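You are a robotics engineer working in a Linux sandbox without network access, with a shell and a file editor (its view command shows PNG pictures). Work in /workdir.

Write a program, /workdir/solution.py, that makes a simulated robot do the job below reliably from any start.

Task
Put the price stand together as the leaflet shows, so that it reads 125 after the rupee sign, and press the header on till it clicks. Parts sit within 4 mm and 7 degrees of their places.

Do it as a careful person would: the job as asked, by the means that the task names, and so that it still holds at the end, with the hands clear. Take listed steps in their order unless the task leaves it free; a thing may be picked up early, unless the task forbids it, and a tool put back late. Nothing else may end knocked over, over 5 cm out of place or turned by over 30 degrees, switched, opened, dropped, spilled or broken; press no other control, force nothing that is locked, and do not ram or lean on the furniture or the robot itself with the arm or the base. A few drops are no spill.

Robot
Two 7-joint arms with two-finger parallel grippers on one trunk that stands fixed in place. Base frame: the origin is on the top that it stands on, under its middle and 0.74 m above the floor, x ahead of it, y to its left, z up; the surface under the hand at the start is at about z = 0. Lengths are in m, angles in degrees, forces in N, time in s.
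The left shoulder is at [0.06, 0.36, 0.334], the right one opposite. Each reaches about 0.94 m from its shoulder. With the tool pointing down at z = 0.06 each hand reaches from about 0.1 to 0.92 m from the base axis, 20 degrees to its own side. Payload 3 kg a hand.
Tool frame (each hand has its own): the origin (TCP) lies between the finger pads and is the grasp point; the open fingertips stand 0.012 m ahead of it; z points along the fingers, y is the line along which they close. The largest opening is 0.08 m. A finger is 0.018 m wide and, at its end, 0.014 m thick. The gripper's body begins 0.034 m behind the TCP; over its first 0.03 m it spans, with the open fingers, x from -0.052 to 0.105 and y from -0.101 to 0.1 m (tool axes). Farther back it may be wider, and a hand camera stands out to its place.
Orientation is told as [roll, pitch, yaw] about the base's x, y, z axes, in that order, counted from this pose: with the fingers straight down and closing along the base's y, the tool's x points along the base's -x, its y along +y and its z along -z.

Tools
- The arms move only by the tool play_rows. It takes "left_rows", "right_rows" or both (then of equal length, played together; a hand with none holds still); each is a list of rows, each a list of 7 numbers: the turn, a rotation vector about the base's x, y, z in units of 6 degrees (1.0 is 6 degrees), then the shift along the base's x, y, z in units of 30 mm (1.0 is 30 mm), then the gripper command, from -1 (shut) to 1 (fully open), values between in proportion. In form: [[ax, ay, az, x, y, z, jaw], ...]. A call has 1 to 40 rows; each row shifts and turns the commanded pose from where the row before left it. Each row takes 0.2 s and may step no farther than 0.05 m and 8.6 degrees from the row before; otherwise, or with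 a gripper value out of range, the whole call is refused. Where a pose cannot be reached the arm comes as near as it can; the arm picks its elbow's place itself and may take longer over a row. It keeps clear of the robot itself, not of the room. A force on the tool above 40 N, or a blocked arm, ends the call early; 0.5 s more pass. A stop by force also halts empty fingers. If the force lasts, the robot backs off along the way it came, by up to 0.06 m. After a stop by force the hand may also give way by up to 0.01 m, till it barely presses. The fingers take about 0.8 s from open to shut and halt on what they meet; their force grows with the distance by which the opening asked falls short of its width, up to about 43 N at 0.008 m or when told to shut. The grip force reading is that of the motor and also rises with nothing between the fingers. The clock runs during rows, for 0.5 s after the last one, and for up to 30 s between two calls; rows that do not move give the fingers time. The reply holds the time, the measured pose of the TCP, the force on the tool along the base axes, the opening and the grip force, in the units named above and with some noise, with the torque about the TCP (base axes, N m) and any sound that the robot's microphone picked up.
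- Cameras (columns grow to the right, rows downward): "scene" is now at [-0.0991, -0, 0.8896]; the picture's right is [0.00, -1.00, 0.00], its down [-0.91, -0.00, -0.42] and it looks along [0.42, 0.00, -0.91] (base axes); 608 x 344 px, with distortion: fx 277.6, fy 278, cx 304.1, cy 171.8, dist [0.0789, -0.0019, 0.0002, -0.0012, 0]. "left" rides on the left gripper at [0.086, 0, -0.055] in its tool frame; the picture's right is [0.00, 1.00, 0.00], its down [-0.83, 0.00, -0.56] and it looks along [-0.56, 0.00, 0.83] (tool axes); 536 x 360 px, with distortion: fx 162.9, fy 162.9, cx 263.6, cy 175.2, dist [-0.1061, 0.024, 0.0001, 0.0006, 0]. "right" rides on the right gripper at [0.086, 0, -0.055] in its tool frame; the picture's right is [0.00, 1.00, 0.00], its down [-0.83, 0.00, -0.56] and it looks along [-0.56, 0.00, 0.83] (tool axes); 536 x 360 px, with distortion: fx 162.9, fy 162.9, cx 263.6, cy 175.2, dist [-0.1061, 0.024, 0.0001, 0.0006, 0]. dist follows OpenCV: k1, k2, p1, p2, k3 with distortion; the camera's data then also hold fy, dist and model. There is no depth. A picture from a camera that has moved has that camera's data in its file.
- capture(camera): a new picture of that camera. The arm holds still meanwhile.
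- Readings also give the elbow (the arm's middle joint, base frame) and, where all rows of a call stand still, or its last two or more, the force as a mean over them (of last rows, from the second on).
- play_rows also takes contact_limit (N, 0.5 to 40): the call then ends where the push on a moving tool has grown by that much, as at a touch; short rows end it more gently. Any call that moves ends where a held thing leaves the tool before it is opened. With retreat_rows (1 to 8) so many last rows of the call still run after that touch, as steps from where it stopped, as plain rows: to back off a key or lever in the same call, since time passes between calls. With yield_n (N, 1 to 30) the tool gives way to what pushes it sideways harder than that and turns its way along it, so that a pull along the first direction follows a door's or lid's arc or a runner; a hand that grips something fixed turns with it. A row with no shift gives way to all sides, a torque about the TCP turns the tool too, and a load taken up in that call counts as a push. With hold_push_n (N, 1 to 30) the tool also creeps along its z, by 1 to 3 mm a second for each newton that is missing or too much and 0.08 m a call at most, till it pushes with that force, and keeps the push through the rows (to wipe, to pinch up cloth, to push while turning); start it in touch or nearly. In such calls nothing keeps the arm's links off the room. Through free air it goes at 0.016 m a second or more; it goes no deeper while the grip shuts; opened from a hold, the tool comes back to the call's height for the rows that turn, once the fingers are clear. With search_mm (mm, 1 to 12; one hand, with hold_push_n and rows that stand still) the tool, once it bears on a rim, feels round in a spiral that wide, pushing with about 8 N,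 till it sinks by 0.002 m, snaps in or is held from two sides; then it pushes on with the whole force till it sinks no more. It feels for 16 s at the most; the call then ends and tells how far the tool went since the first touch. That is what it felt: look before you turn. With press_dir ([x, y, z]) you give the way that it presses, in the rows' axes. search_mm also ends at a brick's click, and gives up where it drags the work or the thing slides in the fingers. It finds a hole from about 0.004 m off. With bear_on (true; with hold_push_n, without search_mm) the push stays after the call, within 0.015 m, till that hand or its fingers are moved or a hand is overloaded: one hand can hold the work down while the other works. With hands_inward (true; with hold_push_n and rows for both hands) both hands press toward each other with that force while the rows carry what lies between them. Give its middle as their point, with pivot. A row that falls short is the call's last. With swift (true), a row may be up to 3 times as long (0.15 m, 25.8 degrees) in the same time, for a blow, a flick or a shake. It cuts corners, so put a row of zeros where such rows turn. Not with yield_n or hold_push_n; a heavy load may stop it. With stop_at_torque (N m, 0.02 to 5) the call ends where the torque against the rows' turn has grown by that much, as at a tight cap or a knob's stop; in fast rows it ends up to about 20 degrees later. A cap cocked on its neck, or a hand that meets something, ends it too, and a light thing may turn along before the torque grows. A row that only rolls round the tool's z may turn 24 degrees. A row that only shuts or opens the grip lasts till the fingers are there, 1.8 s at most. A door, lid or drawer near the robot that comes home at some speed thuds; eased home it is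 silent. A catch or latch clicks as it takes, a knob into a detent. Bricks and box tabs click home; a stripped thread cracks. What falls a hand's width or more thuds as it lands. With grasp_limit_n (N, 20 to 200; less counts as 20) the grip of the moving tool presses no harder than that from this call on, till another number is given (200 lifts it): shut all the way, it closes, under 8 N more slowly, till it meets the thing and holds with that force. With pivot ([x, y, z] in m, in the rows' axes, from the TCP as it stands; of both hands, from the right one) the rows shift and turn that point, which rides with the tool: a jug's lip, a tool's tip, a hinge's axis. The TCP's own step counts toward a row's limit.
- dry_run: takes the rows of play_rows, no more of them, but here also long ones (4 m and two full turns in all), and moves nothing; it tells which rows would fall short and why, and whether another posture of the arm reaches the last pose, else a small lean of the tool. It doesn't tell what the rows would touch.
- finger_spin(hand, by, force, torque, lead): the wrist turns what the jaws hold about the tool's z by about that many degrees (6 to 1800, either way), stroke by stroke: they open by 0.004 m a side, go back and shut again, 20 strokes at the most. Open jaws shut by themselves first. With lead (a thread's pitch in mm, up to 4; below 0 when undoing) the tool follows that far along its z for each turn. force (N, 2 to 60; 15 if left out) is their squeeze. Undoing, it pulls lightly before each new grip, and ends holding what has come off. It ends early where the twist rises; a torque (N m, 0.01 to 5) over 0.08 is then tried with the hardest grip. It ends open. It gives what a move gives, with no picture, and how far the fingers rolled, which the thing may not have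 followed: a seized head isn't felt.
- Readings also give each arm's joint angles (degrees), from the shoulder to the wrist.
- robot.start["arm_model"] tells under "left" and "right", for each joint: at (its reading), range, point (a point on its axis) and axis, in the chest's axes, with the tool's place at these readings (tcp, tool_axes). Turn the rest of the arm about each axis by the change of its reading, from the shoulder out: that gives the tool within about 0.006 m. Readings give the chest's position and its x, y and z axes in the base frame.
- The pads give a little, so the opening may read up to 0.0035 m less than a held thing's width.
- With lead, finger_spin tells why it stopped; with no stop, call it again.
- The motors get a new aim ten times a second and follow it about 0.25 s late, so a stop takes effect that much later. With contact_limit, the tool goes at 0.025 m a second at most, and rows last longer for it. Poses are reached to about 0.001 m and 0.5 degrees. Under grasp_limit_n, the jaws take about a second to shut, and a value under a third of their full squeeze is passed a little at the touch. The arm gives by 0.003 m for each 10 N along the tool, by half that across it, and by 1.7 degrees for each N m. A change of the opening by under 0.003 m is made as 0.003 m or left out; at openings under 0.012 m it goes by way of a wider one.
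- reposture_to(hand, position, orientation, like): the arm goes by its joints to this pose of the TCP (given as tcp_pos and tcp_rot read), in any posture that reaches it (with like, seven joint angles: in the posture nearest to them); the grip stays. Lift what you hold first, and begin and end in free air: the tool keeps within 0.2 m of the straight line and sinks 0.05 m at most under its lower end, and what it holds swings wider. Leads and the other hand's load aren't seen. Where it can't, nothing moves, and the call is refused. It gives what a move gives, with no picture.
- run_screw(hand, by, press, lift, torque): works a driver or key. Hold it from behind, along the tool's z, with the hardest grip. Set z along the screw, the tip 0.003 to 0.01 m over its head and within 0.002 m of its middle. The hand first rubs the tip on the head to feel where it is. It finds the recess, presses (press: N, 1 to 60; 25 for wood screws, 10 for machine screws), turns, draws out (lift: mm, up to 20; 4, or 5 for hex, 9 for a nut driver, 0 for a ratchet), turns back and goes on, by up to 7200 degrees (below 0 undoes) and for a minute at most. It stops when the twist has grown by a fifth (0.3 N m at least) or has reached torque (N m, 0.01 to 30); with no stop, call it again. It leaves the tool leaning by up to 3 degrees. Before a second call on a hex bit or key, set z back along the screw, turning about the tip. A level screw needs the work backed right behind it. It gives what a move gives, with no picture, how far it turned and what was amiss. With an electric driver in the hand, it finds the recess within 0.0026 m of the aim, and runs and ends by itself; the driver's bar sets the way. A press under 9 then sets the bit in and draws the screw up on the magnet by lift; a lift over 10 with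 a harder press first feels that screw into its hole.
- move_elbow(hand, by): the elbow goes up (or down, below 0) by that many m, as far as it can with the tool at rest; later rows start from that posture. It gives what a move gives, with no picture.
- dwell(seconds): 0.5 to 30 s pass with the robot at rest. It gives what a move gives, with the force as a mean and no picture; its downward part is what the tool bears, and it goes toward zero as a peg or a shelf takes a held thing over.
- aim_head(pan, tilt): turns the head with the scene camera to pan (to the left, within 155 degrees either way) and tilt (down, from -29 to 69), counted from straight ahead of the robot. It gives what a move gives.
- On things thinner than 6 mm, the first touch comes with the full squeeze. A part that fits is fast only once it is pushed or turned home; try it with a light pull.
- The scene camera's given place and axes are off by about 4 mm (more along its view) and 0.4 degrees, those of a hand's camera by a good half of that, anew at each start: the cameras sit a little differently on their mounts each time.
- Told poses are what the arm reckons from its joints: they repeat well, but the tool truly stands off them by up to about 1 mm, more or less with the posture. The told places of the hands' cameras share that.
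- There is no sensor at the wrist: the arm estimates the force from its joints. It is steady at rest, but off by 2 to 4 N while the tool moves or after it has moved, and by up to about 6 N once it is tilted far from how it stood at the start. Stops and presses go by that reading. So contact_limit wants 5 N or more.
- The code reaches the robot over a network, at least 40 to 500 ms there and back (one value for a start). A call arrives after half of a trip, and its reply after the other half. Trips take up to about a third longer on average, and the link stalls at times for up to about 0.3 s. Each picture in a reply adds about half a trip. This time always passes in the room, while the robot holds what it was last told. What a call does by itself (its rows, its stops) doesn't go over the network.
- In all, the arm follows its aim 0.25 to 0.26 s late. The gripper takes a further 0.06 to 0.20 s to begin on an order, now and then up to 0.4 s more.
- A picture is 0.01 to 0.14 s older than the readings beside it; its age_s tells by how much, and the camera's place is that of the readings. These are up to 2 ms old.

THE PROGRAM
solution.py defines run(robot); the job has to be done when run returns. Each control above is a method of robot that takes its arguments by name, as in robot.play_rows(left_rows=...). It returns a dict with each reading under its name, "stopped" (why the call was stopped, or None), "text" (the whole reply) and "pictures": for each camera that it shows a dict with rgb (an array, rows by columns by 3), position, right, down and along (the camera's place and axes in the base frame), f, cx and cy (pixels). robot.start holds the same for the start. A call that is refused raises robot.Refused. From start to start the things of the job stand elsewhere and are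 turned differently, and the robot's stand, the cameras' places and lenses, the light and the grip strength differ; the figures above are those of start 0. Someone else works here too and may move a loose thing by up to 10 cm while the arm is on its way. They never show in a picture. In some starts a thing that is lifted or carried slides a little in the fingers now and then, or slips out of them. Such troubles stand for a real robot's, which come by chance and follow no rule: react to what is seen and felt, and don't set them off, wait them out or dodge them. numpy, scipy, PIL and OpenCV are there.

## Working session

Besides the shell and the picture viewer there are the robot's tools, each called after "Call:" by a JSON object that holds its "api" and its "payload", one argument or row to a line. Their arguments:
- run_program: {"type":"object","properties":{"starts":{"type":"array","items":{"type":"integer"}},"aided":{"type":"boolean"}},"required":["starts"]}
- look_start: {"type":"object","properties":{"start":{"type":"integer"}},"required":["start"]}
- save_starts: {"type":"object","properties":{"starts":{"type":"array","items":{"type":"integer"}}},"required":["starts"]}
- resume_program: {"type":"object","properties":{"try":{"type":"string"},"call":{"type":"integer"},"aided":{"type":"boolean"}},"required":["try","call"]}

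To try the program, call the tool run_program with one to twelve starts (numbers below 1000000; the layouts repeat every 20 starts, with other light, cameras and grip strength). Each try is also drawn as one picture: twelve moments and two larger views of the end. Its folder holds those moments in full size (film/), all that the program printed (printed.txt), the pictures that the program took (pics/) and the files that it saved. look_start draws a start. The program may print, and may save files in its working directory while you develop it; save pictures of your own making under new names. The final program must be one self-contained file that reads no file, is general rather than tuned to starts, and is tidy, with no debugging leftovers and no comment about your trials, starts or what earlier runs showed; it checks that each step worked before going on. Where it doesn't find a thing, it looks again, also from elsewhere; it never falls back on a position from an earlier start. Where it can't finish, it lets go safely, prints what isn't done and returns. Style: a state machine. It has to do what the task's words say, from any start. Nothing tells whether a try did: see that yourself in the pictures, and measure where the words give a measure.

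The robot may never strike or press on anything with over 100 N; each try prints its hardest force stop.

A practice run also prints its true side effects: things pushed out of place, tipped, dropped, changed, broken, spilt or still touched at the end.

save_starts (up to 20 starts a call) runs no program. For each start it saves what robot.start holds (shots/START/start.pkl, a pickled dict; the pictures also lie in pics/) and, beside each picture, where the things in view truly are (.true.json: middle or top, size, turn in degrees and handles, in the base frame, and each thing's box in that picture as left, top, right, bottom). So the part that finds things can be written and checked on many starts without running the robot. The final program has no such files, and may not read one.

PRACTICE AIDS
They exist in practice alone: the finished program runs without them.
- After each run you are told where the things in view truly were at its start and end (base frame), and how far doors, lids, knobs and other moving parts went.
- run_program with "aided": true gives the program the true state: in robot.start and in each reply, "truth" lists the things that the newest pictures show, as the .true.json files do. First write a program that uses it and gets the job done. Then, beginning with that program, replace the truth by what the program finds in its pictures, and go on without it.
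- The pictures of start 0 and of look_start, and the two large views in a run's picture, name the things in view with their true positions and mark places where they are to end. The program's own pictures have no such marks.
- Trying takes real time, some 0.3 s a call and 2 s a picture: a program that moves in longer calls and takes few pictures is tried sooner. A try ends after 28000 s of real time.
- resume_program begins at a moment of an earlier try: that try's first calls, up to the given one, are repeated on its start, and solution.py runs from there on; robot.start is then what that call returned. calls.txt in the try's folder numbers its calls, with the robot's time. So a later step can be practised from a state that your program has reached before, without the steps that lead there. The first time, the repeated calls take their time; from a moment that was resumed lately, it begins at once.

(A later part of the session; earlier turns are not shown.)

```bash
cd /workdir; cat dev/p4_vision.py
```

```text
# ---------------------------------------------------------------- seeing

VIEW_SPREAD = spread(0.2, 0.2, 0.2, 0.04, 0.04, 0.04)     # of the told pose, between nearby views
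TOUCH_SCALE = 2 * MM      # a height that was felt counts like one pixel for so much
CLEAR_ROWS = 0.77   # below this share of a picture the gripper's body fills it


def ramp(values, low, high):
    return np.clip((values - low) / (high - low), 0, 1)


def balanced(rgb):
    """The picture in units of the bright, nearly grey table top."""
    image = cv2.GaussianBlur(rgb.astype(np.float32), (0, 0), 0.6) + 3
    pixels = image[:int(0.6 * len(image)):3, ::3].reshape(-1, 3)
    tint = np.log(pixels / pixels.mean(1, keepdims=True))
    grey = np.zeros(3)
    for width in (0.25, 0.15, 0.1):
        miss = norm(tint - grey, axis=1)
        plain = pixels[miss <= max(width, np.percentile(miss, 10))]
        white = np.median(plain[plain.sum(1) >= np.median(plain.sum(1))], axis=0)
        grey = np.log(white / white.mean())
    return image / white


class View:
    """A picture of a hand camera, with the pose that the hand had."""

    def __init__(self, arm, picture):
        self.arm, self.fingers = arm, make_fingers(arm.width)
        self.told_tool = camera_pose(picture) @ inv(arm.told_mount)
        self.error = np.zeros(6)
        self.touch = None       # (body, height on it) where the held part rests on a rim
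        self.focal = np.array([picture["f"], picture.get("fy", picture["f"])])
        self.centre = np.array([picture["cx"], picture["cy"]])
        self.lens = picture.get("dist", np.zeros(5))
        self.image = balanced(picture["rgb"])
        red, green, blue = np.log(self.image).transpose(2, 0, 1)
        warm, reddish = ramp(red - blue, 0.18, 0.3), ramp(red - green, 0.35, 0.5)
        yellowish = ramp(green - blue, 0.42, 0.55) * (1 - reddish)
        self.masks = {"red": warm * reddish, "yellow": warm * yellowish,
                      "wood": warm * (1 - reddish) * (1 - yellowish),
                      "dark": ramp(-green, 0.3, 0.6) * ramp(blue - red, -0.12, 0.0),
                      "white": ramp(green, -1.0, -0.7) * (1 - warm)}

    def tool(self):
        return self.told_tool @ nudge(self.error)

    def camera(self):
        return self.tool() @ self.arm.told_mount @ nudge(self.arm.mount_error)

    def project(self, points):
        local = carry(inv(self.camera()), points)
        depth = np.maximum(local[..., 2], 1e-4)
        x, y = local[..., 0] / depth, local[..., 1] / depth
        square = np.minimum(x * x + y * y, 4.0)
        k1, k2, p1, p2, k3 = self.lens
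        swell = 1 + square * (k1 + square * (k2 + square * k3))
        return self.centre + self.focal * np.stack([x * swell + 2 * p1 * x * y + p2 * (square + 2 * x * x),
                                                    y * swell + 2 * p2 * x * y + p1 * (square + 2 * y * y)], -1)

    def shows(self, pixels):
        rows, columns = self.image.shape[:2]
        return ((pixels > 6) & (pixels < (columns - 7, CLEAR_ROWS * rows))).all(-1)

    def read(self, pixels, image=None, mode=cv2.INTER_LINEAR):
        """Values at a two-dimensional array of pixels."""
        return cv2.remap(self.image if image is None else image, pixels.astype(np.float32), None, mode,
                         borderMode=cv2.BORDER_REPLICATE)

    def solids(self, scene):
        return [(body.pose(self.tool()), body.boxes) for body in scene] + [(self.tool(), self.fingers.boxes)]

    def unhidden(self, points, scene):
        """Which of the points the camera has in plain view."""
        eye = self.camera()[:3, 3]
        rays = points.reshape(-1, 3) - eye
        short = (1 - cast(eye, rays, self.solids(scene))[0]) * norm(rays, axis=1)
        return self.shows(self.project(points)) & (short < 0.001).reshape(points.shape[:-1])


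class Outline:
    """Points on those edges of a body that a view should show, each with room to both sides."""

    def __init__(self, view, body, scene, room):
        self.view, self.body = view, body
        place, eye = body.pose(view.tool()), view.camera()[:3, 3]
        corners = np.array(list(itertools.product((0, 1), repeat=3)))
        pairs = [(a, b) for a in range(8) for b in range(a) if np.abs(corners[a] - corners[b]).sum() == 1]
        ends = body.boxes[:, np.arange(3), corners][:, pairs].reshape(-1, 2, 3)
        length = np.minimum(norm(np.diff(view.project(carry(place, ends)), axis=1)[:, 0], axis=1), 300)
        count = np.where(length > 4, np.clip((length - 3) / 3, 1, 40), 0).astype(int)
        edge = np.repeat(np.arange(len(ends)), count)
        order = np.arange(len(edge)) - np.repeat(np.cumsum(count) - count, count)
        share = (1.5 + (order + 0.5) * (length - 3)[edge] / count[edge]) / length[edge]
        along = ends[edge, 1] - ends[edge, 0]
        points = carry(place, ends[edge, 0] + share[:, None] * along)
        keep = view.shows(view.project(points))
        edge, points, along = edge[keep], points[keep], along[keep] @ place[:3, :3].T

        pixels = view.project(points)
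        slopes = np.stack([view.project(points + step) - pixels for step in 1e-5 * np.eye(3)], -1) / 1e-5
        across = np.einsum("nij,nj->ni", slopes, along)[:, ::-1] * (-1, 1)
        across /= norm(across, axis=1)[:, None] + 1e-12
        gain = np.einsum("ni,nij->nj", across, slopes)
        one_pixel = gain / (gain ** 2).sum(1)[:, None].clip(1e-9)

        rays = points - eye + np.array([-0.03, 0.03, -room, room])[:, None, None] * one_pixel
        reach, box, normal = cast(eye, rays.reshape(-1, 3), view.solids(scene))
        beyond = (reach.reshape(4, -1)[:2] - 1) * norm(points - eye, axis=1)
        box, normal = box.reshape(4, -1), normal.reshape(4, -1, 3)
        names = [colour for thing in scene + [view.fingers] for colour in thing.colours] + ["table"]
        colour = np.array(names)[box]
        own = sum(len(thing.boxes) for thing in scene[:scene.index(body)]) + edge // 12
        on_edge = ((box[:2] == own) & (np.abs(beyond) < 0.0006)).any(0) & (beyond > -0.0006).all(0)
        bold = colour[0] != colour[1]
        folded = (normal[0] * normal[1]).sum(1) < 0.5
        alone = ((colour[:2] == colour[2:]) & (np.abs(normal[:2] - normal[2:]).sum(2) < 0.3)).all(0)
        keep = on_edge & (bold | folded) & alone & (colour != "robot").all(0)
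        self.edge, self.points, self.pixels = edge[keep], points[keep], pixels[keep]
        self.across, self.gain, self.bold = across[keep], gain[keep], bold[keep]

    def measure(self, reach):
        """How far across the nearest clear edge lies from each point, in pixels, and its contrast."""
        if not len(self.edge):
            return np.zeros(0), np.zeros(0)
        steps = np.arange(-reach - 0.75, reach + 0.8, 0.25)
        line = self.pixels[:, None] + steps[:, None] * self.across[:, None]
        side = (self.across[:, ::-1] * (-1, 1))[:, None]
        profile = sum(self.view.read(line + k * side, mode=cv2.INTER_CUBIC) for k in (-1, 0, 1)) / 3
        slope = norm(profile[:, 4:] - profile[:, :-4], axis=2)
        before, here, after, steps = slope[:, :-2], slope[:, 1:-1], slope[:, 2:], steps[3:-3]
        merit = np.where((here >= before) & (here > after), here * np.exp(-(steps / reach) ** 2), 0)
        best = np.arange(len(merit)), merit.argmax(1)
        bend = np.minimum(before[best] - 2 * here[best] + after[best], -1e-6)
        offset = steps[best[1]] + np.clip(0.125 * (before[best] - after[best]) / bend, -0.25, 0.25)
        return offset, np.where(merit[best] > 0, here[best], 0)


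def response(points, gain, place):
    """How gain . point grows with a small shift and turn of the pose that carries the points."""
    return np.hstack([gain @ place[:3, :3], np.cross(points - place[:3, 3], gain) @ place[:3, :3]])


def fit(views, bodies, scene, reaches=(3, 2, 1.5)):
    """Move the bodies, the views and the camera's mount till the outlines lie on the pictured edges."""
    arm = views[0].arm
    free = views + bodies
    slot = {thing: slice(6 * k + 6, 6 * k + 12) for k, thing in enumerate(free)}
    apart = [norm(difference(view.told_tool, views[-1].told_tool) * (1, 1, 1, 0.1, 0.1, 0.1)) for view in views]
    spreads = np.concatenate([np.ones(6)] + [VIEW_SPREAD * (0.6 + 8 * distance) for distance in apart]
                             + [body.play for body in bodies])
    prior = np.diag(spreads ** -2)
    prior[:6, :6] = inv(arm.mount_doubt)
    mount_before = arm.mount_error.copy()

    def slope_for(view, body, points, gain):
        """How gain . point, for points of a body as seen from the hand, grows with each unknown."""
        slope = np.zeros((len(points), len(prior)))
        if not body.held():
            slope[:, slot[view]] = -response(points, gain, view.tool())
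        for link in body.chain():
            if link in slot:
                slope[:, slot[link]] = response(points, gain, link.pose(view.tool()) @ link.pivot)
        return slope

    for reach in reaches:
        slopes, misses, weights = [], [], []
        for view, body in itertools.product(views, bodies):
            outline = Outline(view, body, scene, min(reach, 2.5))
            miss, contrast = outline.measure(reach)
            slopes.append(slope_for(view, body, outline.points, outline.gain))
            slopes[-1][:, :6] = -response(outline.points, outline.gain, view.camera())
            shared = 0.12 ** 2 + (0.1 * MM * norm(outline.gain, axis=1)) ** 2
            variance = 0.25 ** 2 + shared * np.bincount(outline.edge)[outline.edge]
            misses.append(miss)
            weights.append(ramp(contrast, 0.03, 0.1) * np.where(outline.bold, 1, 0.5) / variance)
            if view.touch and body.held() and view.touch[0] in slot:
                carrier, rim = view.touch
                tip, up = body.pose(view.tool())[None, :3, 3], carrier.pose()[None, :3, 2] / TOUCH_SCALE
                slopes.append(slope_for(view, body, tip, up) - slope_for(view, carrier, tip, up))
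                misses.append((rim - carry(inv(carrier.pose()), tip)[:, 2]) / TOUCH_SCALE)
                weights.append([50.0])
        slope, miss, weight = np.vstack(slopes), np.concatenate(misses), np.concatenate(weights)
        errors = np.concatenate([arm.mount_error - mount_before] + [thing.error for thing in free])
        change = np.zeros(len(prior))
        for tolerance in np.geomspace(reach, max(0.5, reach / 4), 6):
            trust = weight / (1 + ((slope @ change - miss) / tolerance) ** 2)
            stiffness = slope.T @ (slope * trust[:, None]) + prior
            change = np.linalg.solve(stiffness, slope.T @ (trust * miss) - prior @ errors)
        arm.mount_error = arm.mount_error + change[:6]
        for thing in free:
            thing.error = thing.error + change[slot[thing]]
    arm.mount_doubt = inv(stiffness)[:6, :6] + np.diag((0.08 * MOUNT_SPREAD) ** 2)


def trial(views, body, scene, seat, play, reaches):
    """Fit a body from this seat in its parent, changing nothing: its support, and where it came to lie."""
    changed = [body, views[0].arm] + views
    kept = [dict(vars(thing)) for thing in changed]
    body.put(body.parent, seat, play, body.pivot[:3, 3])
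    fit(views, [body], scene, reaches)
    result = support(views, body, scene), body.in_parent()
    for thing, state in zip(changed, kept):
        vars(thing).update(state)
    return result


def support(views, body, scene):
    """The share of a body's outline that lies on an edge in the pictures; the newest one must agree."""
    found = []
    for view in views:
        outline = Outline(view, body, scene, 1.5)
        miss, contrast = outline.measure(1.5)
        found.append(((np.abs(miss) < 0.8) & (contrast > 0.04))[outline.bold])
    return min(np.concatenate(found + [np.zeros(5)]).mean(), np.append(found[-1], np.ones(8)).mean() + 0.15)


def scan(views, body, scene, steps):
    """The body's pose in its parent, among all these changes, at which its outline meets the most edges."""
    changes = np.array(list(itertools.product(*steps)))
    moves = np.tile(np.eye(4), (len(changes), 1, 1))
    moves[:, :3, :3], moves[:, :3, 3] = Rotation.from_rotvec(changes[:, 3:]).as_matrix(), changes[:, :3]
    score, total = np.zeros(len(changes)), 1e-6
    for view, part in itertools.product(views, [thing for thing in scene if body in thing.chain()]):
        outline = Outline(view, part, scene, 1.0)
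        if len(outline.edge):
            keep = slice(None, None, 1 + len(outline.edge) // 120)
            weight = (np.where(outline.bold, 1, 0.4) / np.sqrt(np.bincount(outline.edge)[outline.edge]))[keep]
            hinge = body.pose(view.tool()) @ body.pivot
            places = hinge @ moves @ inv(hinge)
            pixels = view.project(outline.points[keep] @ places[:, :3, :3].transpose(0, 2, 1) + places[:, None, :3, 3])
            across = 0.8 * outline.across[keep]
            contrast = norm(view.read(pixels + across) - view.read(pixels - across), axis=2)
            score += (contrast / (contrast + 0.12)) @ weight
            total += weight.sum()
    penalty = 0.03 * np.minimum(norm(changes / body.play, axis=1) / 8, 1)
    return body.in_parent() @ body.pivot @ moves[np.argmax(score / total - penalty)] @ inv(body.pivot)


def span(reach, step):
    return np.arange(-round(reach / step), round(reach / step) + 1) * step


# The strokes of each sign, in millimetres to the right of the tile's middle and above its underside.
SIGNS = {
    "rupee": [[(-11, 45), (12, 45)], [(-11, 36), (12, 36)],
              [(-4, 45), (2, 43), (3, 36), (1, 30), (-4, 27), (-9, 26), (5, 12)]],
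    "1": [[(-7, 37), (2, 46), (2, 12)]],
    "2": [[(-10, 37), (-7, 43), (0, 46), (7, 43), (10, 37), (7, 30), (-9, 12), (11, 12)]],
    "3": [[(-9, 41), (-5, 45), (0, 46), (6, 44), (9, 38), (6, 32), (-2, 30), (6, 28), (10, 21), (7, 14),
           (0, 12), (-7, 14), (-11, 19)]],
    "5": [[(10, 45), (-7, 45), (-8, 31), (-2, 34), (5, 32), (9, 27), (9, 19), (5, 13), (-1, 11), (-7, 14),
           (-10, 19)]],
    "7": [[(-11, 45), (10, 45), (-3, 12)]],
}


def read_sign(views, tile, scene):
    """How well the tile's front matches each of SIGNS, from -1 to 1, in the view that shows it best."""
    right, up = np.meshgrid(np.arange(-15, 16), np.arange(12, 50))
    face = np.stack([np.full(right.shape, -2.5), -right, up], -1) * MM
    best, scores = 0.0, np.zeros(len(SIGNS))
    for view in views:
        points = carry(tile.pose(view.tool()), face)
        seen, pixels = view.unhidden(points, scene), view.project(points)
        stretch = np.linalg.svd([pixels[19, 16] - pixels[19, 15], pixels[20, 15] - pixels[19, 15]])[1]
        if seen.mean() < 0.7 or stretch[1] * seen.mean() ** 3 <= best:
            continue
        best = stretch[1] * seen.mean() ** 3
        light = view.read(pixels, mode=cv2.INTER_CUBIC).mean(2)
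        ink = (1 - light / cv2.blur(cv2.dilate(light, np.ones((5, 15))), (9, 9)))[seen]
        for k, strokes in enumerate(SIGNS.values()):
            drawn = np.zeros((46, 39), np.float32)
            cv2.polylines(drawn, [np.add(line, (19, -8)).astype(np.int32) for line in strokes], False, 1, 3)
            drawn = cv2.GaussianBlur(drawn, (0, 0), 1.5)
            scores[k] = max(np.corrcoef(drawn[row:row + 38, column:column + 31][seen], ink)[0, 1]
                            for row in range(1, 8) for column in range(2, 7))
    return np.nan_to_num(scores)


CELL = 0.003
TABLE = np.stack(np.meshgrid(np.arange(-0.05, 0.7, CELL), np.arange(-0.65, 0.75, CELL), [0.0],
                             indexing="ij"), -1)[:, :, 0]


def map_from_above(views, height, value, held):
    """The mean of value(masks) over the views, on a level grid; 0 where none sees it."""
    total, count = 0, 0
    for view in views:
        points = TABLE + (0, 0, height)
        seen = np.repeat(np.repeat(view.unhidden(points[::3, ::3], held), 3, 0), 3, 1)
        seen = seen[:TABLE.shape[0], :TABLE.shape[1]]
        total = total + seen * view.read(view.project(points), value(view.masks))
        count = count + seen
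    return (total / np.maximum(count, 1)).astype(np.float32)


def likely_places(views, body, headings, held):
    """Poses on the table where the colour has the body's size and shape, the best first."""
    colour, size = body.colours[0], body.boxes[:, :2, 1].max(0)
    height = body.boxes[:2, 2, 1].mean() if colour == "wood" else body.boxes[0, 2, 1]
    inside = map_from_above(views, height, lambda m: 2 * m[colour] + m["red"] + m["yellow"] - 1, held)
    around = map_from_above(views, height, lambda m: 2 * m[colour] - 1, held)
    steps = np.arange(-60, 61) * CELL
    grid = np.stack(np.meshgrid(steps, steps, indexing="ij"), -1)
    scores = []
    for angle in headings:
        outside = (np.abs(grid @ pose(yaw=angle)[:2, :2]) - size).max(-1)
        core, band = (outside < 0) & (outside > -0.025), (outside > 0) & (outside < 0.02)
        scores.append(sum(cv2.filter2D(image, -1, (sign * part / part.sum()).astype(np.float32)) / 2
                          for image, part, sign in ((inside, core, 1), (around, band, -1))))
    best, angle = np.max(scores, 0), np.argmax(scores, 0)
    places = []
    while len(places) < 3 and best.max() > 0.3:
        cell = np.unravel_index(best.argmax(), best.shape)
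        places.append(pose(TABLE[cell], headings[angle[cell]]))
        best[norm(TABLE - TABLE[cell], axis=-1) < 0.06] = 0
    return places
```

```bash
cd /workdir; cat dev/p5_job.py
```

```text
# ---------------------------------------------------------------- the job

ORDER = ["stem", "frame", "rupee", "1", "2", "5", "header"]
LOOK_OUTS = [[(0.32, 0.13, 30), (0.30, 0.03, 90), (0.30, 0.11, 150)],      # x, y across the middle, yaw
             [(0.40, 0.25, 90), (0.28, 0.18, 60), (0.24, -0.02, 60)],
             [(0.38, 0.0, 0), (0.38, 0.05, 130), (0.34, 0.24, 120)]]
AIMS = MM * np.array([(0, 0), (0, 0), (0, 0.8), (0, -0.8), (0.7, 0), (-0.7, 0), (0, 1.6), (0, -1.6),
                      (0.7, 0.8), (-0.7, -0.8), (0.7, -0.8), (-0.7, 0.8)])     # tried in turn at a rim


class Kind:
    """Where a part goes, how deep it enters and how hard it is pushed home, and how it may be gripped."""

    def __init__(self, carrier, seat, depth, pushes, thickness, grip_height, offsets, turns):
        self.carrier, self.seat, self.depth, self.pushes = carrier, pose(seat), depth, pushes
        self.thickness, self.grip_height, self.offsets, self.turns = thickness, grip_height, offsets, turns


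class Plan:
    """A grip in the part's own axes, with the part counted as turned so much at its holder and in its seat."""

    def __init__(self, grip, turn_from, turn_to, cost):
        self.grip, self.turn_from, self.turn_to, self.cost = grip, pose(yaw=turn_from), pose(yaw=turn_to), cost


class Job:
    def __init__(self, robot):
        self.robot = robot
        self.arm, self.idle = Arm(robot, "right"), Arm(robot, "left")
        self.foot, self.board, self.rack = make_foot(), make_board(), make_rack()
        self.parts = {part.name: part for part in (make_stem(), make_frame(), make_header())}
        for name, part in self.parts.items():
            part.put(self.board, pose(BOARD_SEATS[name]), IN_HOLDER)
        self.tiles = [make_tile("tile") for _ in RACK_SEATS]
        for tile, seat in zip(self.tiles, RACK_SEATS):
            tile.put(self.rack, pose(seat), IN_HOLDER)
        stem, frame, header = self.parts.values()
        self.bodies = [self.foot, self.board, self.rack, stem, frame, header] + self.tiles
        self.kinds = {
            "stem": Kind(self.foot, (0, 0, 0.0142), 0.0318, (20, 30), 0.020, 0.073, (0,), (0, 90, 180, 270)),
            "frame": Kind(stem, (0, 0, 0.0648), 0.0202, (20, 30), 0.014, 0.068, (0, 0.0485, -0.0485), (0,)),
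            "header": Kind(frame, (0, 0, 0.078), 0.020, (25, 32, 39), 0.004, 0.050,
                           (0, 0.02, -0.02, 0.04, -0.04), (0, 180))}
        for name, across in POCKETS.items():
            self.kinds[name] = Kind(frame, (0, across, 0.028), 0.050, (9, 14), 0.005, 0.066, (0, 0.008, -0.008), (0,))
        self.todo = list(ORDER)
        self.views = []
        self.plan = self.home = None
        self.counts = {}
        self.slid = {self.board: 0.0, self.rack: 0.0}
        self.stuck_arms = set()

    @property
    def part(self):
        return self.parts[self.todo[0]]

    @property
    def kind(self):
        return self.kinds[self.todo[0]]

    def count(self, what, most):
        """Count a repeat within the present step, and give up after too many."""
        key = len(self.todo), what
        self.counts[key] = self.counts.get(key, 0) + 1
        if self.counts[key] > most:
            raise Trouble(f"{what} did not succeed")
        return self.counts[key]

    def scene(self):
        return [body for body in self.bodies if body.known()]

    def family(self, root):
        return [body for body in self.scene() if root in body.chain()]

    def load(self):
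        return [body for body in self.scene() if body.held()]

    def source(self):
        """The thing on the table that the next part comes from."""
        return self.part.chain()[-1] if self.todo[0] in self.parts else self.rack

    def seat_pose(self):
        return self.kind.carrier.pose() @ self.kind.seat

    def over_seat(self, height, aside=0.0, across=0.0):
        """The hand's pose that has the held part this high over its seat."""
        return self.seat_pose() @ self.plan.turn_to @ pose((aside, across, height)) @ inv(self.part.in_parent())

    def height_over_seat(self):
        return (inv(self.seat_pose()) @ self.part.pose())[2, 3]

    # ---- room for the hand

    def room(self, tool, opening=None, skip=()):
        """The gap between the hand at this pose, with what it holds, and everything else."""
        fingers = make_fingers(self.arm.width if opening is None else opening)
        movers = [(HAND, tool), (fingers, tool)] + [(body, body.pose(tool)) for body in self.load()]
        others = [(body, body.pose()) for body in self.scene() if not body.held() and body not in skip]
        return min(gap(*mover, *other) for mover in movers for other in others + [(MAST, np.eye(4))])

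    def base_room(self, tool):
        """How far the gripper's body stays from the axes of both arms' bases."""
        rim = carry(tool, [(x, y, z) for x in (-0.035, 0.035) for y in (-0.1, -0.05, 0, 0.05, 0.1)
                           for z in (-0.04, -0.1)] + [(0.105, 0, -0.06)])
        return min(norm(rim[:, :2] - arm.shoulder[:2], axis=1).min() for arm in (self.arm, self.idle))

    def clear_of(self, tool):
        """The same pose, raised till the hand has room."""
        while self.room(tool) < 0.007 and tool[2, 3] < TRAVEL:
            tool = shifted(tool, (0, 0, 0.005))
        return tool

    def gate(self, tool):
        """The pose at travel height from which the hand comes down to this one, clear of the shoulders."""
        tool = raised(tool, TRAVEL)
        while self.base_room(tool) < 0.14:
            tool = shifted(tool, (0.01, 0, 0))
        return tool

    def rise(self):
        if self.arm.pose[2, 3] < TRAVEL - 0.01:
            clear = self.clear_of(shifted(self.arm.pose, (0, 0, 0.02)))
            self.arm.go(clear, self.gate(clear))

    def home_in(self, goal, tip, within):
        """Small steps land at random: repeat them till a point of the tool is truly over its place."""
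        for step in range(12):
            miss = difference(self.arm.pose @ pose(tip), goal @ pose(tip))
            if norm(miss[:2]) < within and abs(miss[2]) < 2.5 * MM and norm(miss[3:]) < (0.35 + 0.02 * step) * DEG:
                break
            within *= 1.06
            share = 1.0 if norm(miss[:2]) > 1.2 * MM else 0.75
            turn = miss[3:] * (norm(miss[3:]) > 0.25 * DEG)
            change = np.r_[share * miss[:2], miss[2] + 1.5 * MM * (step % 2), turn]
            if not self.arm.move(advanced(self.arm.pose @ pose(tip), change) @ inv(pose(tip)), step=0.003,
                                 contact_limit=6):
                return False
        return True

    # ---- looking

    def look(self, *places):
        """Take a picture from each of these poses, or from where the hand is."""
        for place in places or [None]:
            if place is not None:
                self.arm.go(place)
            picture = self.robot.capture(camera=self.arm.side)["pictures"][self.arm.side]
            self.views.append(View(self.arm, picture))

    def locate(self, root):
        """Find a thing on the table in the present views: where it was, or else anywhere."""
        scene = [body for body in self.bodies if body.known() or root in body.chain()]

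        def attempt(place):
            return trial(self.views, root, scene, place, ON_TABLE, (6, 4, 2.5, 1.5))

        quality, place = attempt(root.pose()) if root.known() else (0, None)
        if quality < 0.75:
            middle = heading(root.pose()) if root.known() else (-7 if root is self.foot else 0)
            others = [body.pose()[:3, 3] for body in (self.foot, self.board, self.rack)
                      if body is not root and body.known()]
            places = likely_places(self.views, root, middle + np.arange(-45, 46, 3), self.load())
            trials = [attempt(place) for place in places
                      if all(norm(place[:3, 3] - other) > 0.06 for other in others)]
            quality, place = max(trials + [(quality, place)], key=lambda result: result[0])
        if quality >= 0.7:
            root.put(None, pose((*place[:2, 3], 0), heading(place)), ON_TABLE)
        return quality >= 0.7

    def follow_slide(self, part):
        """Find the held part again if it has slid between the pads."""
        newest, scene = self.views[-1:], self.scene()
        quality, place = trial(newest, part, scene, part.in_parent(), part.play, (2, 1.5))
        moved = difference(part.in_parent(), place)
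        if quality < 0.75 or norm(moved[:3]) > 2 * MM:
            shifts, turns = span(15 * MM, 1.25 * MM), span(24 * DEG, 1.2 * DEG)
            guess = scan(newest, part, scene, [[0], shifts, shifts, turns, [0], [0]])
            better, there = trial(newest, part, scene, guess, SLID_IN_FINGERS, (2, 1.5, 1.5))
            if better > quality + 0.08 or (better > quality - 0.03 and norm(moved[:3]) > 2 * MM):
                part.put(self.arm, there, SLID_IN_FINGERS, inv(there)[:3, 3])
                self.views = newest

    def track(self, *roots):
        """Bring these things, with all that they carry, and the held part up to date."""
        for part in self.load():
            self.follow_slide(part)
        if not all(self.locate(root) for root in roots):
            return False
        fit(self.views, sum((self.family(root) for root in roots), self.load()), self.scene())
        return True

    def face_view(self, tiles):
        """A pose that the arm can reach from which the fronts of all these tiles show well."""
        faces = np.array([tile.pose() @ pose((0, 0, 0.03)) for tile in tiles])
        middle = pose(faces[:, :3, 3].mean(0), heading(faces[0]))
        choices = []
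        for yaw, back, side, height in itertools.product(range(-90, 91, 30), (0.0, 0.03, 0.06, 0.09, 0.12),
                                                         (0.0, 0.05, 0.1), (0.1, 0.13, 0.16, 0.2)):
            tool = middle @ hand_pose((-back, -np.sign(yaw) * side, height), yaw)
            camera = tool @ self.arm.told_mount
            rays = faces[:, :3, 3] - camera[:3, 3]
            local = rays @ camera[:3, :3]
            framed = (np.abs(local[:, 0]) < 1.3 * local[:, 2]) & (np.abs(local[:, 1] / local[:, 2] + 0.33) < 0.57)
            if framed.all() and self.arm.strain(tool) < 1 and self.base_room(tool) > 0.1:
                choices.append((-((rays @ middle[:3, 0]) / norm(rays, axis=1) ** 2).min(), tool))
        roomy = (tool for _, tool in sorted(choices, key=lambda choice: choice[0]) if self.room(tool) > 0.02)
        return next((tool for tool in itertools.islice(roomy, 12) if self.arm.can_follow(self.gate(tool), tool)), None)

    def signs_on(self, tiles):
        """Look at these tiles from the front: their scores for each sign, or None if they cannot be seen."""
        tool = self.face_view(tiles)
        if tool is None:
            return None
        self.views = []
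        self.look(self.gate(tool), tool)
        found = self.track(tiles[0].chain()[-1])
        scores = np.array([read_sign(self.views, tile, self.scene()) for tile in tiles])
        self.rise()
        return scores * found

    # ---- planning

    def plans(self, arm, part, kind, seat):
        """The grips with which an arm might take a part and seat it, the easiest first."""
        found = []
        for turn, yaw, offset, lean in itertools.product(
                (0, 90) if 90 in kind.turns else (0,), (90, -90), kind.offsets, range(-32, 33, 8)):
            grip = hand_pose((0, offset, kind.grip_height), yaw, lean)
            pick = part.pose() @ pose(yaw=turn) @ grip
            opening = kind.thickness + 0.02
            if (arm.strain(pick) > 1 or self.base_room(pick) < 0.065 or gap(HAND, grip, part, np.eye(4)) < 0.002
                    or self.room(pick, opening, [part]) < 0.004):
                continue
            for turn_to in kind.turns if seat is not None else (0,):
                place = pick if seat is None else seat @ pose(yaw=turn_to) @ grip
                swing = abs(arm.wrist_turn(pick) - arm.wrist_turn(place))
                strain = max(arm.strain(tool) for tool in (pick, self.gate(pick), self.gate(place), place))
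                if strain > 1 or swing > 165 or self.room(place, opening, [part]) < 0.0005:
                    continue
                cramp = max(0.0, 0.115 - min(self.base_room(pick), self.base_room(place)))
                cost = (abs(lean) / 16 + abs(offset) / (max(kind.offsets) or 1) + swing / 150
                        + 6 * max(0.0, strain - 0.85) + 60 * cramp)
                found.append(Plan(grip, turn, turn_to, cost))
        return sorted(found, key=lambda plan: plan.cost)

    def first_in_reach(self, plans, part, seat):
        for plan in plans[:14]:
            pick = part.pose() @ plan.turn_from @ plan.grip
            above = shifted(pick, (0, 0, 0.045))
            way = [self.gate(above), above, pick, above, self.gate(above)]
            if seat is not None:
                place = seat @ plan.turn_to @ plan.grip
                way += [self.gate(place), shifted(place, (0, 0, 0.06)), place]
            if self.arm.can_follow(*way):
                return plan
        return None

    # ---- gripping

    def take_hold(self, part, kind, plan):
        """Come down on a part, looking on the way, and grip it. False if it was not there to be gripped."""
        root = part.chain()[-1]
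        before = root.pose()

        def above(height, aside=0.0):
            return part.pose() @ plan.turn_from @ pose((aside, 0, height)) @ plan.grip

        def in_place():
            return self.track(root) and norm(difference(before, root.pose())[:3]) < 0.01

        self.arm.set_opening(0.06)
        self.views = []
        self.look(self.gate(above(0.045)))
        if not in_place():
            return False
        aside = 0.03 * max((1, -1), key=lambda sign: self.base_room(above(0.06, 0.03 * sign)))
        self.look(self.clear_of(above(0.06, aside)), self.clear_of(above(0.035)))
        if not in_place() or support(self.views[-2:], part, self.scene()) < 0.4:
            return False
        self.arm.grip(kind.thickness + 0.02)
        if not (self.arm.move(above(0), step=0.005, contact_limit=8) and self.home_in(above(0), (0, 0, 0), 0.6 * MM)):
            self.arm.go(above(0.04))
            return False
        self.arm.grip(0)
        if abs(self.arm.width - kind.thickness) > 0.003:
            self.let_go(kind)
            return False
        return True

    def let_go(self, kind):
        self.arm.laden = False
        self.arm.grip(kind.thickness + 0.016)
        self.arm.go(shifted(self.arm.pose, (0, 0, 0.04)), step=0.01)

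    def push_down(self, stages, force):
        """Along the seat's axis, by stages of (length, step), till the force has grown by so much."""
        down, rows = -self.seat_pose()[:3, 2], []
        for length, step in stages:
            count = max(1, int(np.ceil(length / step)))
            rows += [self.arm.row(np.r_[down * max(length, 0) / count, 0, 0, 0])] * count
        self.arm.play(rows, contact_limit=force)

    # ---- the states; each returns the next

    def begin(self):
        self.arm.draw_in()
        self.idle.park()
        self.arm.unpark()
        return self.survey

    def swap_arms(self):
        self.count("changing hands", 6)
        self.rise()
        self.arm.park()
        self.arm, self.idle = self.idle, self.arm
        self.arm.unpark()
        return self.survey

    def survey(self):
        """Find the foot and the holder of the next part, from further look-outs if need be."""
        self.count("looking round", 12)
        self.rise()
        roots = [self.foot] + ([] if self.load() else [self.source()])
        if not self.load():
            self.arm.set_opening(0.08)
        self.views = []
        across = -self.arm.sign
        for look_outs in LOOK_OUTS:
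            self.look(*[hand_pose((x, 0.03 + across * y, TRAVEL + 0.02), across * yaw) for x, y, yaw in look_outs])
            if self.track(*roots):
                return self.carry if self.load() else self.choose
        raise Trouble("the foot or the holder was not found")

    def read_tiles(self):
        """Tell the tiles in the holder apart."""
        self.count("reading the tiles", 4)
        tiles = [tile for tile in self.tiles if tile.parent is self.rack]
        scores = self.signs_on(tiles)
        if scores is None:
            return self.swap_arms
        names = {list(SIGNS)[sign]: tiles[row] for row, sign in zip(*linear_sum_assignment(-scores))
                 if scores[row, sign] > 0.6}
        if any(name not in names for name in POCKETS):
            return self.survey
        for name, tile in names.items():
            tile.name = name
        self.parts.update(names)
        return self.choose

    def choose(self):
        """Settle on an arm and a grip for the next part."""
        if not self.source().known():
            return self.swap_arms if self.arm.side == "right" else self.survey
        if self.todo[0] not in self.parts:
            return self.read_tiles
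        self.count("planning", 20)
        self.rise()
        own, other = ([] if arm in self.stuck_arms else self.plans(arm, self.part, self.kind, self.seat_pose())
                      for arm in (self.arm, self.idle))
        if other and (not own or other[0].cost + 1.2 < own[0].cost):
            return self.swap_arms
        self.plan = self.first_in_reach(own, self.part, self.seat_pose())
        if self.plan:
            return self.pick
        self.stuck_arms.add(self.arm)
        return self.swap_arms if other else self.make_room

    def make_room(self):
        """Slide the holder a little away from the arms' bases, by a part that stands in it."""
        holder = self.source()
        if self.slid.get(holder, 1) > 0.03:
            raise Trouble("no arm can reach the next part")
        self.count("making room", 6)
        handles = [part for part in self.family(holder) if part is not holder and part.name != "stem"]
        for handle in sorted(handles, key=lambda part: (-round(part.in_parent()[0, 3], 2), abs(part.seat[1, 3]))):
            kind = self.kinds.get(handle.name, self.kinds["1"])
            plan = self.first_in_reach(self.plans(self.arm, handle, kind, None), handle, None)
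            if plan:
                break
        else:
            return self.swap_arms
        if self.take_hold(handle, kind, plan):
            start = self.arm.pose
            self.arm.move(shifted(start, (0.021, 0, 0)), step=0.002, contact_limit=15)
            moved = difference(start, self.arm.pose)[:3] * (1, 1, 0)
            holder.seat = shifted(holder.seat, 0.9 * moved)
            self.slid[holder] += norm(moved)
            self.stuck_arms.clear()
            self.let_go(kind)
            self.views = []
            self.look(self.gate(self.arm.pose))
            if self.track(holder):
                return self.choose
        return self.survey

    def pick(self):
        self.count("picking up", 8)
        part, plan = self.part, self.plan
        if not self.take_hold(part, self.kind, plan):
            return self.survey
        self.home = part.parent, part.seat
        off = difference(plan.grip, inv(part.pose() @ plan.turn_from) @ self.arm.pose) * (0, 1, 1, 1, 0, 0)
        grip = advanced(plan.grip, off)
        part.put(self.arm, inv(grip), IN_FINGERS, grip[:3, 3])
        self.arm.laden = True
        self.arm.go(shifted(self.arm.pose, (0, 0, 0.025)), step=0.005)
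        return self.carry

    def carry(self):
        self.rise()
        self.arm.go(self.gate(self.over_seat(0)), step=0.025)
        self.views = []
        self.look()
        return self.align if self.track(self.foot) else self.survey

    def align(self):
        """Look at the part and its seat together, from both sides and from just over the rim."""
        mouth = self.kind.depth
        for height, aside in ((0.03, 0.03), (0.012, -0.025), (0.008, 0.0)):
            self.look(self.clear_of(self.over_seat(mouth + height, aside)))
            if not self.track(self.foot):
                return self.survey
        if self.height_over_seat() > mouth + 0.015:
            if self.arm.move(self.over_seat(mouth + 0.007), step=0.004, contact_limit=6):
                self.look()
                if not self.track(self.foot):
                    return self.survey
        return self.insert

    def insert(self):
        """Feed the part in gently. If it lands on the rim, look again from there."""
        mouth, attempt = self.kind.depth, self.count("fitting the part", 2 * len(AIMS))
        self.arm.sounds.clear()
        goal = self.over_seat(mouth + 0.003, *AIMS[(attempt - 1) % len(AIMS)])
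        if self.home_in(goal, self.part.in_parent()[:3, 3], 0.3 * MM):
            self.push_down([(0.008, 0.001), (mouth - 0.008, 0.003), (0.009, 0.001)], 6)
        height = self.height_over_seat()
        if height < mouth - 0.005:
            return self.press
        self.views = []
        self.look()
        if abs(height - mouth) < 0.004:
            self.views[0].touch = self.kind.carrier, self.kind.seat[2, 3] + mouth
        self.arm.go(shifted(self.arm.pose, (0, 0, 0.01)))
        return self.align

    def press(self):
        """Push the part home: the header till it clicks, the others till they stand on the floor of their seats."""
        clips = self.todo[0] == "header"

        def home():
            if clips:
                return any("snap" in sound or "click" in sound for sound in self.arm.sounds)
            return self.height_over_seat() < 2.5 * MM

        for k, force in enumerate(self.kind.pushes):
            if not home() or (k == 0 and self.part not in self.tiles):
                self.push_down([(self.height_over_seat() + 0.0005 * force, 0.001)], force)
        if home() or (clips and self.height_over_seat() < 1.0 * MM):
            return self.release
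        self.arm.go(shifted(self.arm.pose, (self.kind.depth + 0.01 - self.height_over_seat()) * self.seat_pose()[:3, 2]),
                    step=0.004)
        self.views = []
        return self.align

    def release(self):
        self.let_go(self.kind)
        self.part.put(self.kind.carrier, self.kind.seat, IN_POCKET if self.part in self.tiles else IN_SOCKET)
        return self.check

    def check(self):
        """See that the part sits in its place."""
        self.arm.set_opening(0.07)
        start, front = self.arm.pose, self.seat_pose()[:3, 0]
        self.views = []
        self.look(*[self.clear_of(shifted(start, aside * front)) for aside in (0.035, -0.04)])
        self.track(self.foot)
        self.todo.pop(0)
        self.stuck_arms.clear()
        return self.choose if self.todo else self.finish

    def lost(self):
        """The part has left the fingers."""
        self.arm.laden = False
        self.part.put(*self.home, IN_HOLDER)
        self.arm.grip(0.06)
        self.views = []
        self.look()
        return self.survey

    def back_off(self):
        self.count("getting clear", 3)
        self.arm.move(shifted(self.arm.pose, (0, 0, 0.03)), step=0.01)
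        return self.survey

    def finish(self):
        """Read the stand from the front, and leave it with the hands clear."""
        self.rise()
        scores = self.signs_on([self.parts[name] for name in POCKETS])
        if scores is not None:
            print("The stand reads:", " ".join(list(SIGNS)[row.argmax()] if row.max() > 0.5 else "?" for row in scores))
        return None


def run(robot):
    job = Job(robot)
    state = job.begin
    while state:
        try:
            state = state()
        except Slipped:
            state = job.lost
        except Bumped:
            state = job.back_off
        except Trouble as trouble:
            print("Not done:", ", ".join(job.todo), "-", trouble)
            state = None
```

```bash
cd /workdir; cat dev/debug.py; cat dev/replay.py; ls runs/014_start49 | head; ls -la runs/014_start49/*.pkl; wc -l runs/014_*/log.txt
```

```text
# ======================= DEV ONLY =======================
import pickle, time, traceback, re as _re
np.set_printoptions(precision=2, suppress=True, linewidth=200)
_NAMES={'foot':'price stand foot','stem':'square stem','frame':'price frame','header':'offer header','rupee':'rupee sign tile','1':'figure one tile','2':'figure two tile','5':'figure five tile','3':'figure three tile','7':'figure seven tile','parts holder':'parts holder','tile holder':'tile holder'}
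U=np.array([1e3,1e3,1e3,57.3,57.3,57.3])
class _Rec:
    def __init__(s,robot):
        s._r=robot; s.start=robot.start; s.Refused=robot.Refused; s.calls=[]; s.truth={}; s.t=0; s.f=open('log.txt','w')
    def log(s,*a): print('%3d %6.1f'%(len(s.calls),s.t),*a,file=s.f,flush=True)
    def __getattr__(s,name):
        def call(**kw):
            try: r=getattr(s._r,name)(**kw)
            except s.Refused as e:
                s.calls.append((name,kw,'REFUSED '+str(e))); s.log('   REFUSED',name,e); raise
            s.calls.append((name,kw,r)); s.t=r.get('t',s.t)
            if name=='capture' and r.get('truth'):
                t=r['truth']; s.truth={x['name']:x for x in (t['things'] if isinstance(t,dict) else t)}
            extra=[l for l in r['text'].split('\n') if not _re.match(r'(t|left_[\w ]+|right_[\w ]+|chest [\w]+|head pan, tilt|truth):',l) and 'joints allow' not in l]
            extra=[l.replace('the force on the tool changed by as much as was asked','touch').split('; the commanded pose now lies')[0] for l in extra]
            if name=='dry_run':
                if 'every row' not in r['text']: s.log('   dry',_re.sub(r'; another.*|.*fall short: row [\d, ]*','',r['text'].replace('\n',' '))[:90])
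            elif name!='capture' and ((r['stopped'] and 'contact_limit' not in kw) or any('touch' not in l for l in extra)): s.log('   !!',name,{k:v for k,v in kw.items() if 'rows' not in k},'STOP' if r['stopped'] else '',' | '.join(extra)[:260])
            return r
        return call
def _wrap(cls,name,after=None,before=None):
    f=getattr(cls,name)
    def g(self,*a,**k):
        if before: before(self,*a)
        r=f(self,*a,**k)
        if after: after(self,r,*a)
        return r
    g.__name__=name; setattr(cls,name,g)
def _off(job,b):
    t=job.robot.truth.get(_NAMES.get(b.name))
    if not t: return ''
    P=b.pose(); c=carry(P,[0,0,b.height/2])
    return 'T%s/%.1f/t%s'%(((c-t['centre'])*1e3).round(1),wrap(heading(P)-t['yaw']-90,90),t['tilt'])
def _track(job,r,*roots):
    sc=job.scene(); out=[]
    show=list(roots)+([job.part] if job.todo and job.todo[0] in job.parts else [])+([job.kind.carrier] if job.todo and job.foot in roots else [])
    for b in dict.fromkeys(show):
        if b.known(): out.append('%s s%.2f %s %s'%(b.name[:6],support(job.views,b,sc),'' if b.parent is None else (b.error*U).round(1),_off(job,b)))
    job.robot.log('  track',r,len(job.views),' ; '.join(out))
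    if _HOOK: _HOOK(job,roots)
_HOOK=None
_wrap(Job,'track',_track)
_wrap(Job,'home_in',lambda j,r,goal,tip,*a: j.robot.log('  home_in',r,(difference(goal@pose(tip),j.arm.pose@pose(tip))*U).round(2),'F',j.arm.force))
_wrap(Job,'push_down',lambda j,r,st,force: j.robot.log('  pushed',force,'h=%.2f'%(j.height_over_seat()*1e3),'over mouth %.2f'%((j.height_over_seat()-j.kind.depth)*1e3),'F',j.arm.force))
_sc=scan
def scan(views,body,scene,steps):
    r=_sc(views,body,scene,steps); views[0].arm.robot.log('  scan',body.name,(difference(np.eye(4),inv(body.in_parent()@body.pivot)@r@body.pivot)*U).round(1)); return r
_tr=trial
def trial(views,body,scene,seat,play,reaches):
    r=_tr(views,body,scene,seat,play,reaches)
    if r[0]<0.8 or play is SLID_IN_FINGERS: views[0].arm.robot.log('  trial',body.name,'%.2f'%r[0],(r[1][:3,3]*1e3).round(1))
    return r
_wrap(Arm,'grip',lambda a,r,w: a.robot.log('  grip',round(w,3),a.width,'F',a.force))
_wrap(Job,'first_in_reach',lambda j,r,plans,*a: j.robot.log('  plan',j.arm.side,len(plans),r and (plans.index(r),'cost %.2f'%r.cost,'off',round(float(r.grip[1,3]),3),'yaw',round(heading(r.grip@FINGERS_DOWN)),'lean',round(np.degrees(np.arcsin(-r.grip[2,0]))*-1),round(heading(r.turn_from)),round(heading(r.turn_to)))))
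_rs=read_sign
def read_sign(views,tile,scene):
    m=_rs(views,tile,scene); views[0].arm.robot.log('  sign',list(SIGNS)[m.argmax()],np.sort(m)[-2:].round(2)); return m
def _state(j,*a):
    pass
for _n in [n for n in 'begin swap_arms survey read_tiles choose make_room pick lost carry align insert press release check next_part back_off finish give_up feel search regrip'.split() if hasattr(Job,n)]:
    def _b(j,*a,_n=_n):
        h=' h=%.1f F=%s w=%.1f'%(j.height_over_seat()*1e3,j.arm.force,j.arm.width*1e3) if j.load() and j.todo else ''
        j.robot.log(_n.upper(),j.todo[:1],j.arm.side[0],h,('mount',(j.arm.mount_error*U).round(2)) if _n in('insert',) else '')
    _wrap(Job,_n,before=_b)
_run=run
def run(robot):
    rec=_Rec(robot); t0=time.time()
    try: _run(rec)
    except Exception:
        rec.log(traceback.format_exc()); print("CRASH",traceback.format_exc().splitlines()[-1][:80])
    finally:
        rec.log('END cpu %.0f'%(time.time()-t0))
        if type(robot).__name__!='Fake':
            for c in rec.calls:
                if isinstance(c[2],dict):
                    for p in c[2].get('pictures',{}).values(): p['rgb']=int(p['rgb'].sum())
            pickle.dump(dict(start=rec.start,calls=rec.calls),open('rec.pkl','wb'))
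"""replay.py RUN [calls at which to draw the fit ...]: feeds the recorded replies to the present code"""
import sys,os,pickle,glob
src=''.join(open(f'/workdir/dev/{f}.py').read() for f in('p1_geo','p2_arm','p3_model','p4_vision','p5_job','debug'))
open('/tmp/src.py','w').write(src); exec(compile(src,'/tmp/src.py','exec'))
o=open('/workdir/dev/off.py').read(); exec(o[o.index('def overlay'):])
class Done(BaseException): pass
class Fake:
    replay=True
    class Refused(Exception): pass
    def __init__(s,run,stop=1e9):
        f=sorted(glob.glob(f'/workdir/runs/*{run}*/rec.pkl'))[-1]; s.pics=sorted(glob.glob(f[:-7]+'pics/*.png'),key=lambda n:int(os.path.basename(n).split('_')[0])); s.pics=[p for p in s.pics if not os.path.basename(p).startswith('000_')]
        d=pickle.load(open(f,'rb')); s.start=d['start']; s.calls=d['calls']; s.i=0; s.stop=stop
    def __getattr__(s,name):
        def call(**kw):
            if s.i>=min(len(s.calls),s.stop): raise Done
            j=s.i
            if name=='capture':
                while j<len(s.calls) and s.calls[j][0]!='capture': j+=1
                if j>=len(s.calls): raise Done
            elif s.calls[j][0]!=name:
                if name=='dry_run': return dict(text='every row is in reach')
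                while s.calls[j][0]=='dry_run': j+=1
                if s.calls[j][0]!=name: return s.last
            s.i=j+1; r=s.calls[j][2]
            if isinstance(r,str): raise s.Refused(r)
            if name=='capture':
                k=sum(c[0]=='capture' for c in s.calls[:j]); rgb=cv2.imread(s.pics[k])[...,::-1].copy(); cam,p=list(r['pictures'].items())[0]
                assert int(rgb.sum())==p['rgb'],(k,s.pics[k]); r=dict(r,pictures={cam:dict(p,rgb=rgb)})
            if 'left_width' in r: s.last=r
            return r
        return call
if __name__=='__main__':
    at=[int(a) for a in sys.argv[2:]]; F=Fake(sys.argv[1],max(at)+1 if at else 1e9); ims=[]; os.chdir('/tmp')
    def hook(job,roots):
        if F.i in at: ims.extend(overlay(v,job.scene(),job.scene())[:,270:-270] for v in job.views[-3:])
    _HOOK=hook
    try: run(F)
    except Done: pass
    if ims: sheet(ims,3)
calls.txt
film
film.png
log.txt
pics
printed.txt
rec.pkl
solution.py
-rw-r--r-- 1 agent agent 3054229 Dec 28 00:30 runs/014_start49/rec.pkl
   289 runs/014_start41/log.txt
   304 runs/014_start42/log.txt
   231 runs/014_start47/log.txt
   195 runs/014_start49/log.txt
   408 runs/014_start50/log.txt
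   820 runs/014_start52/log.txt
   275 runs/014_start55/log.txt
   309 runs/014_start58/log.txt
  2831 total
```

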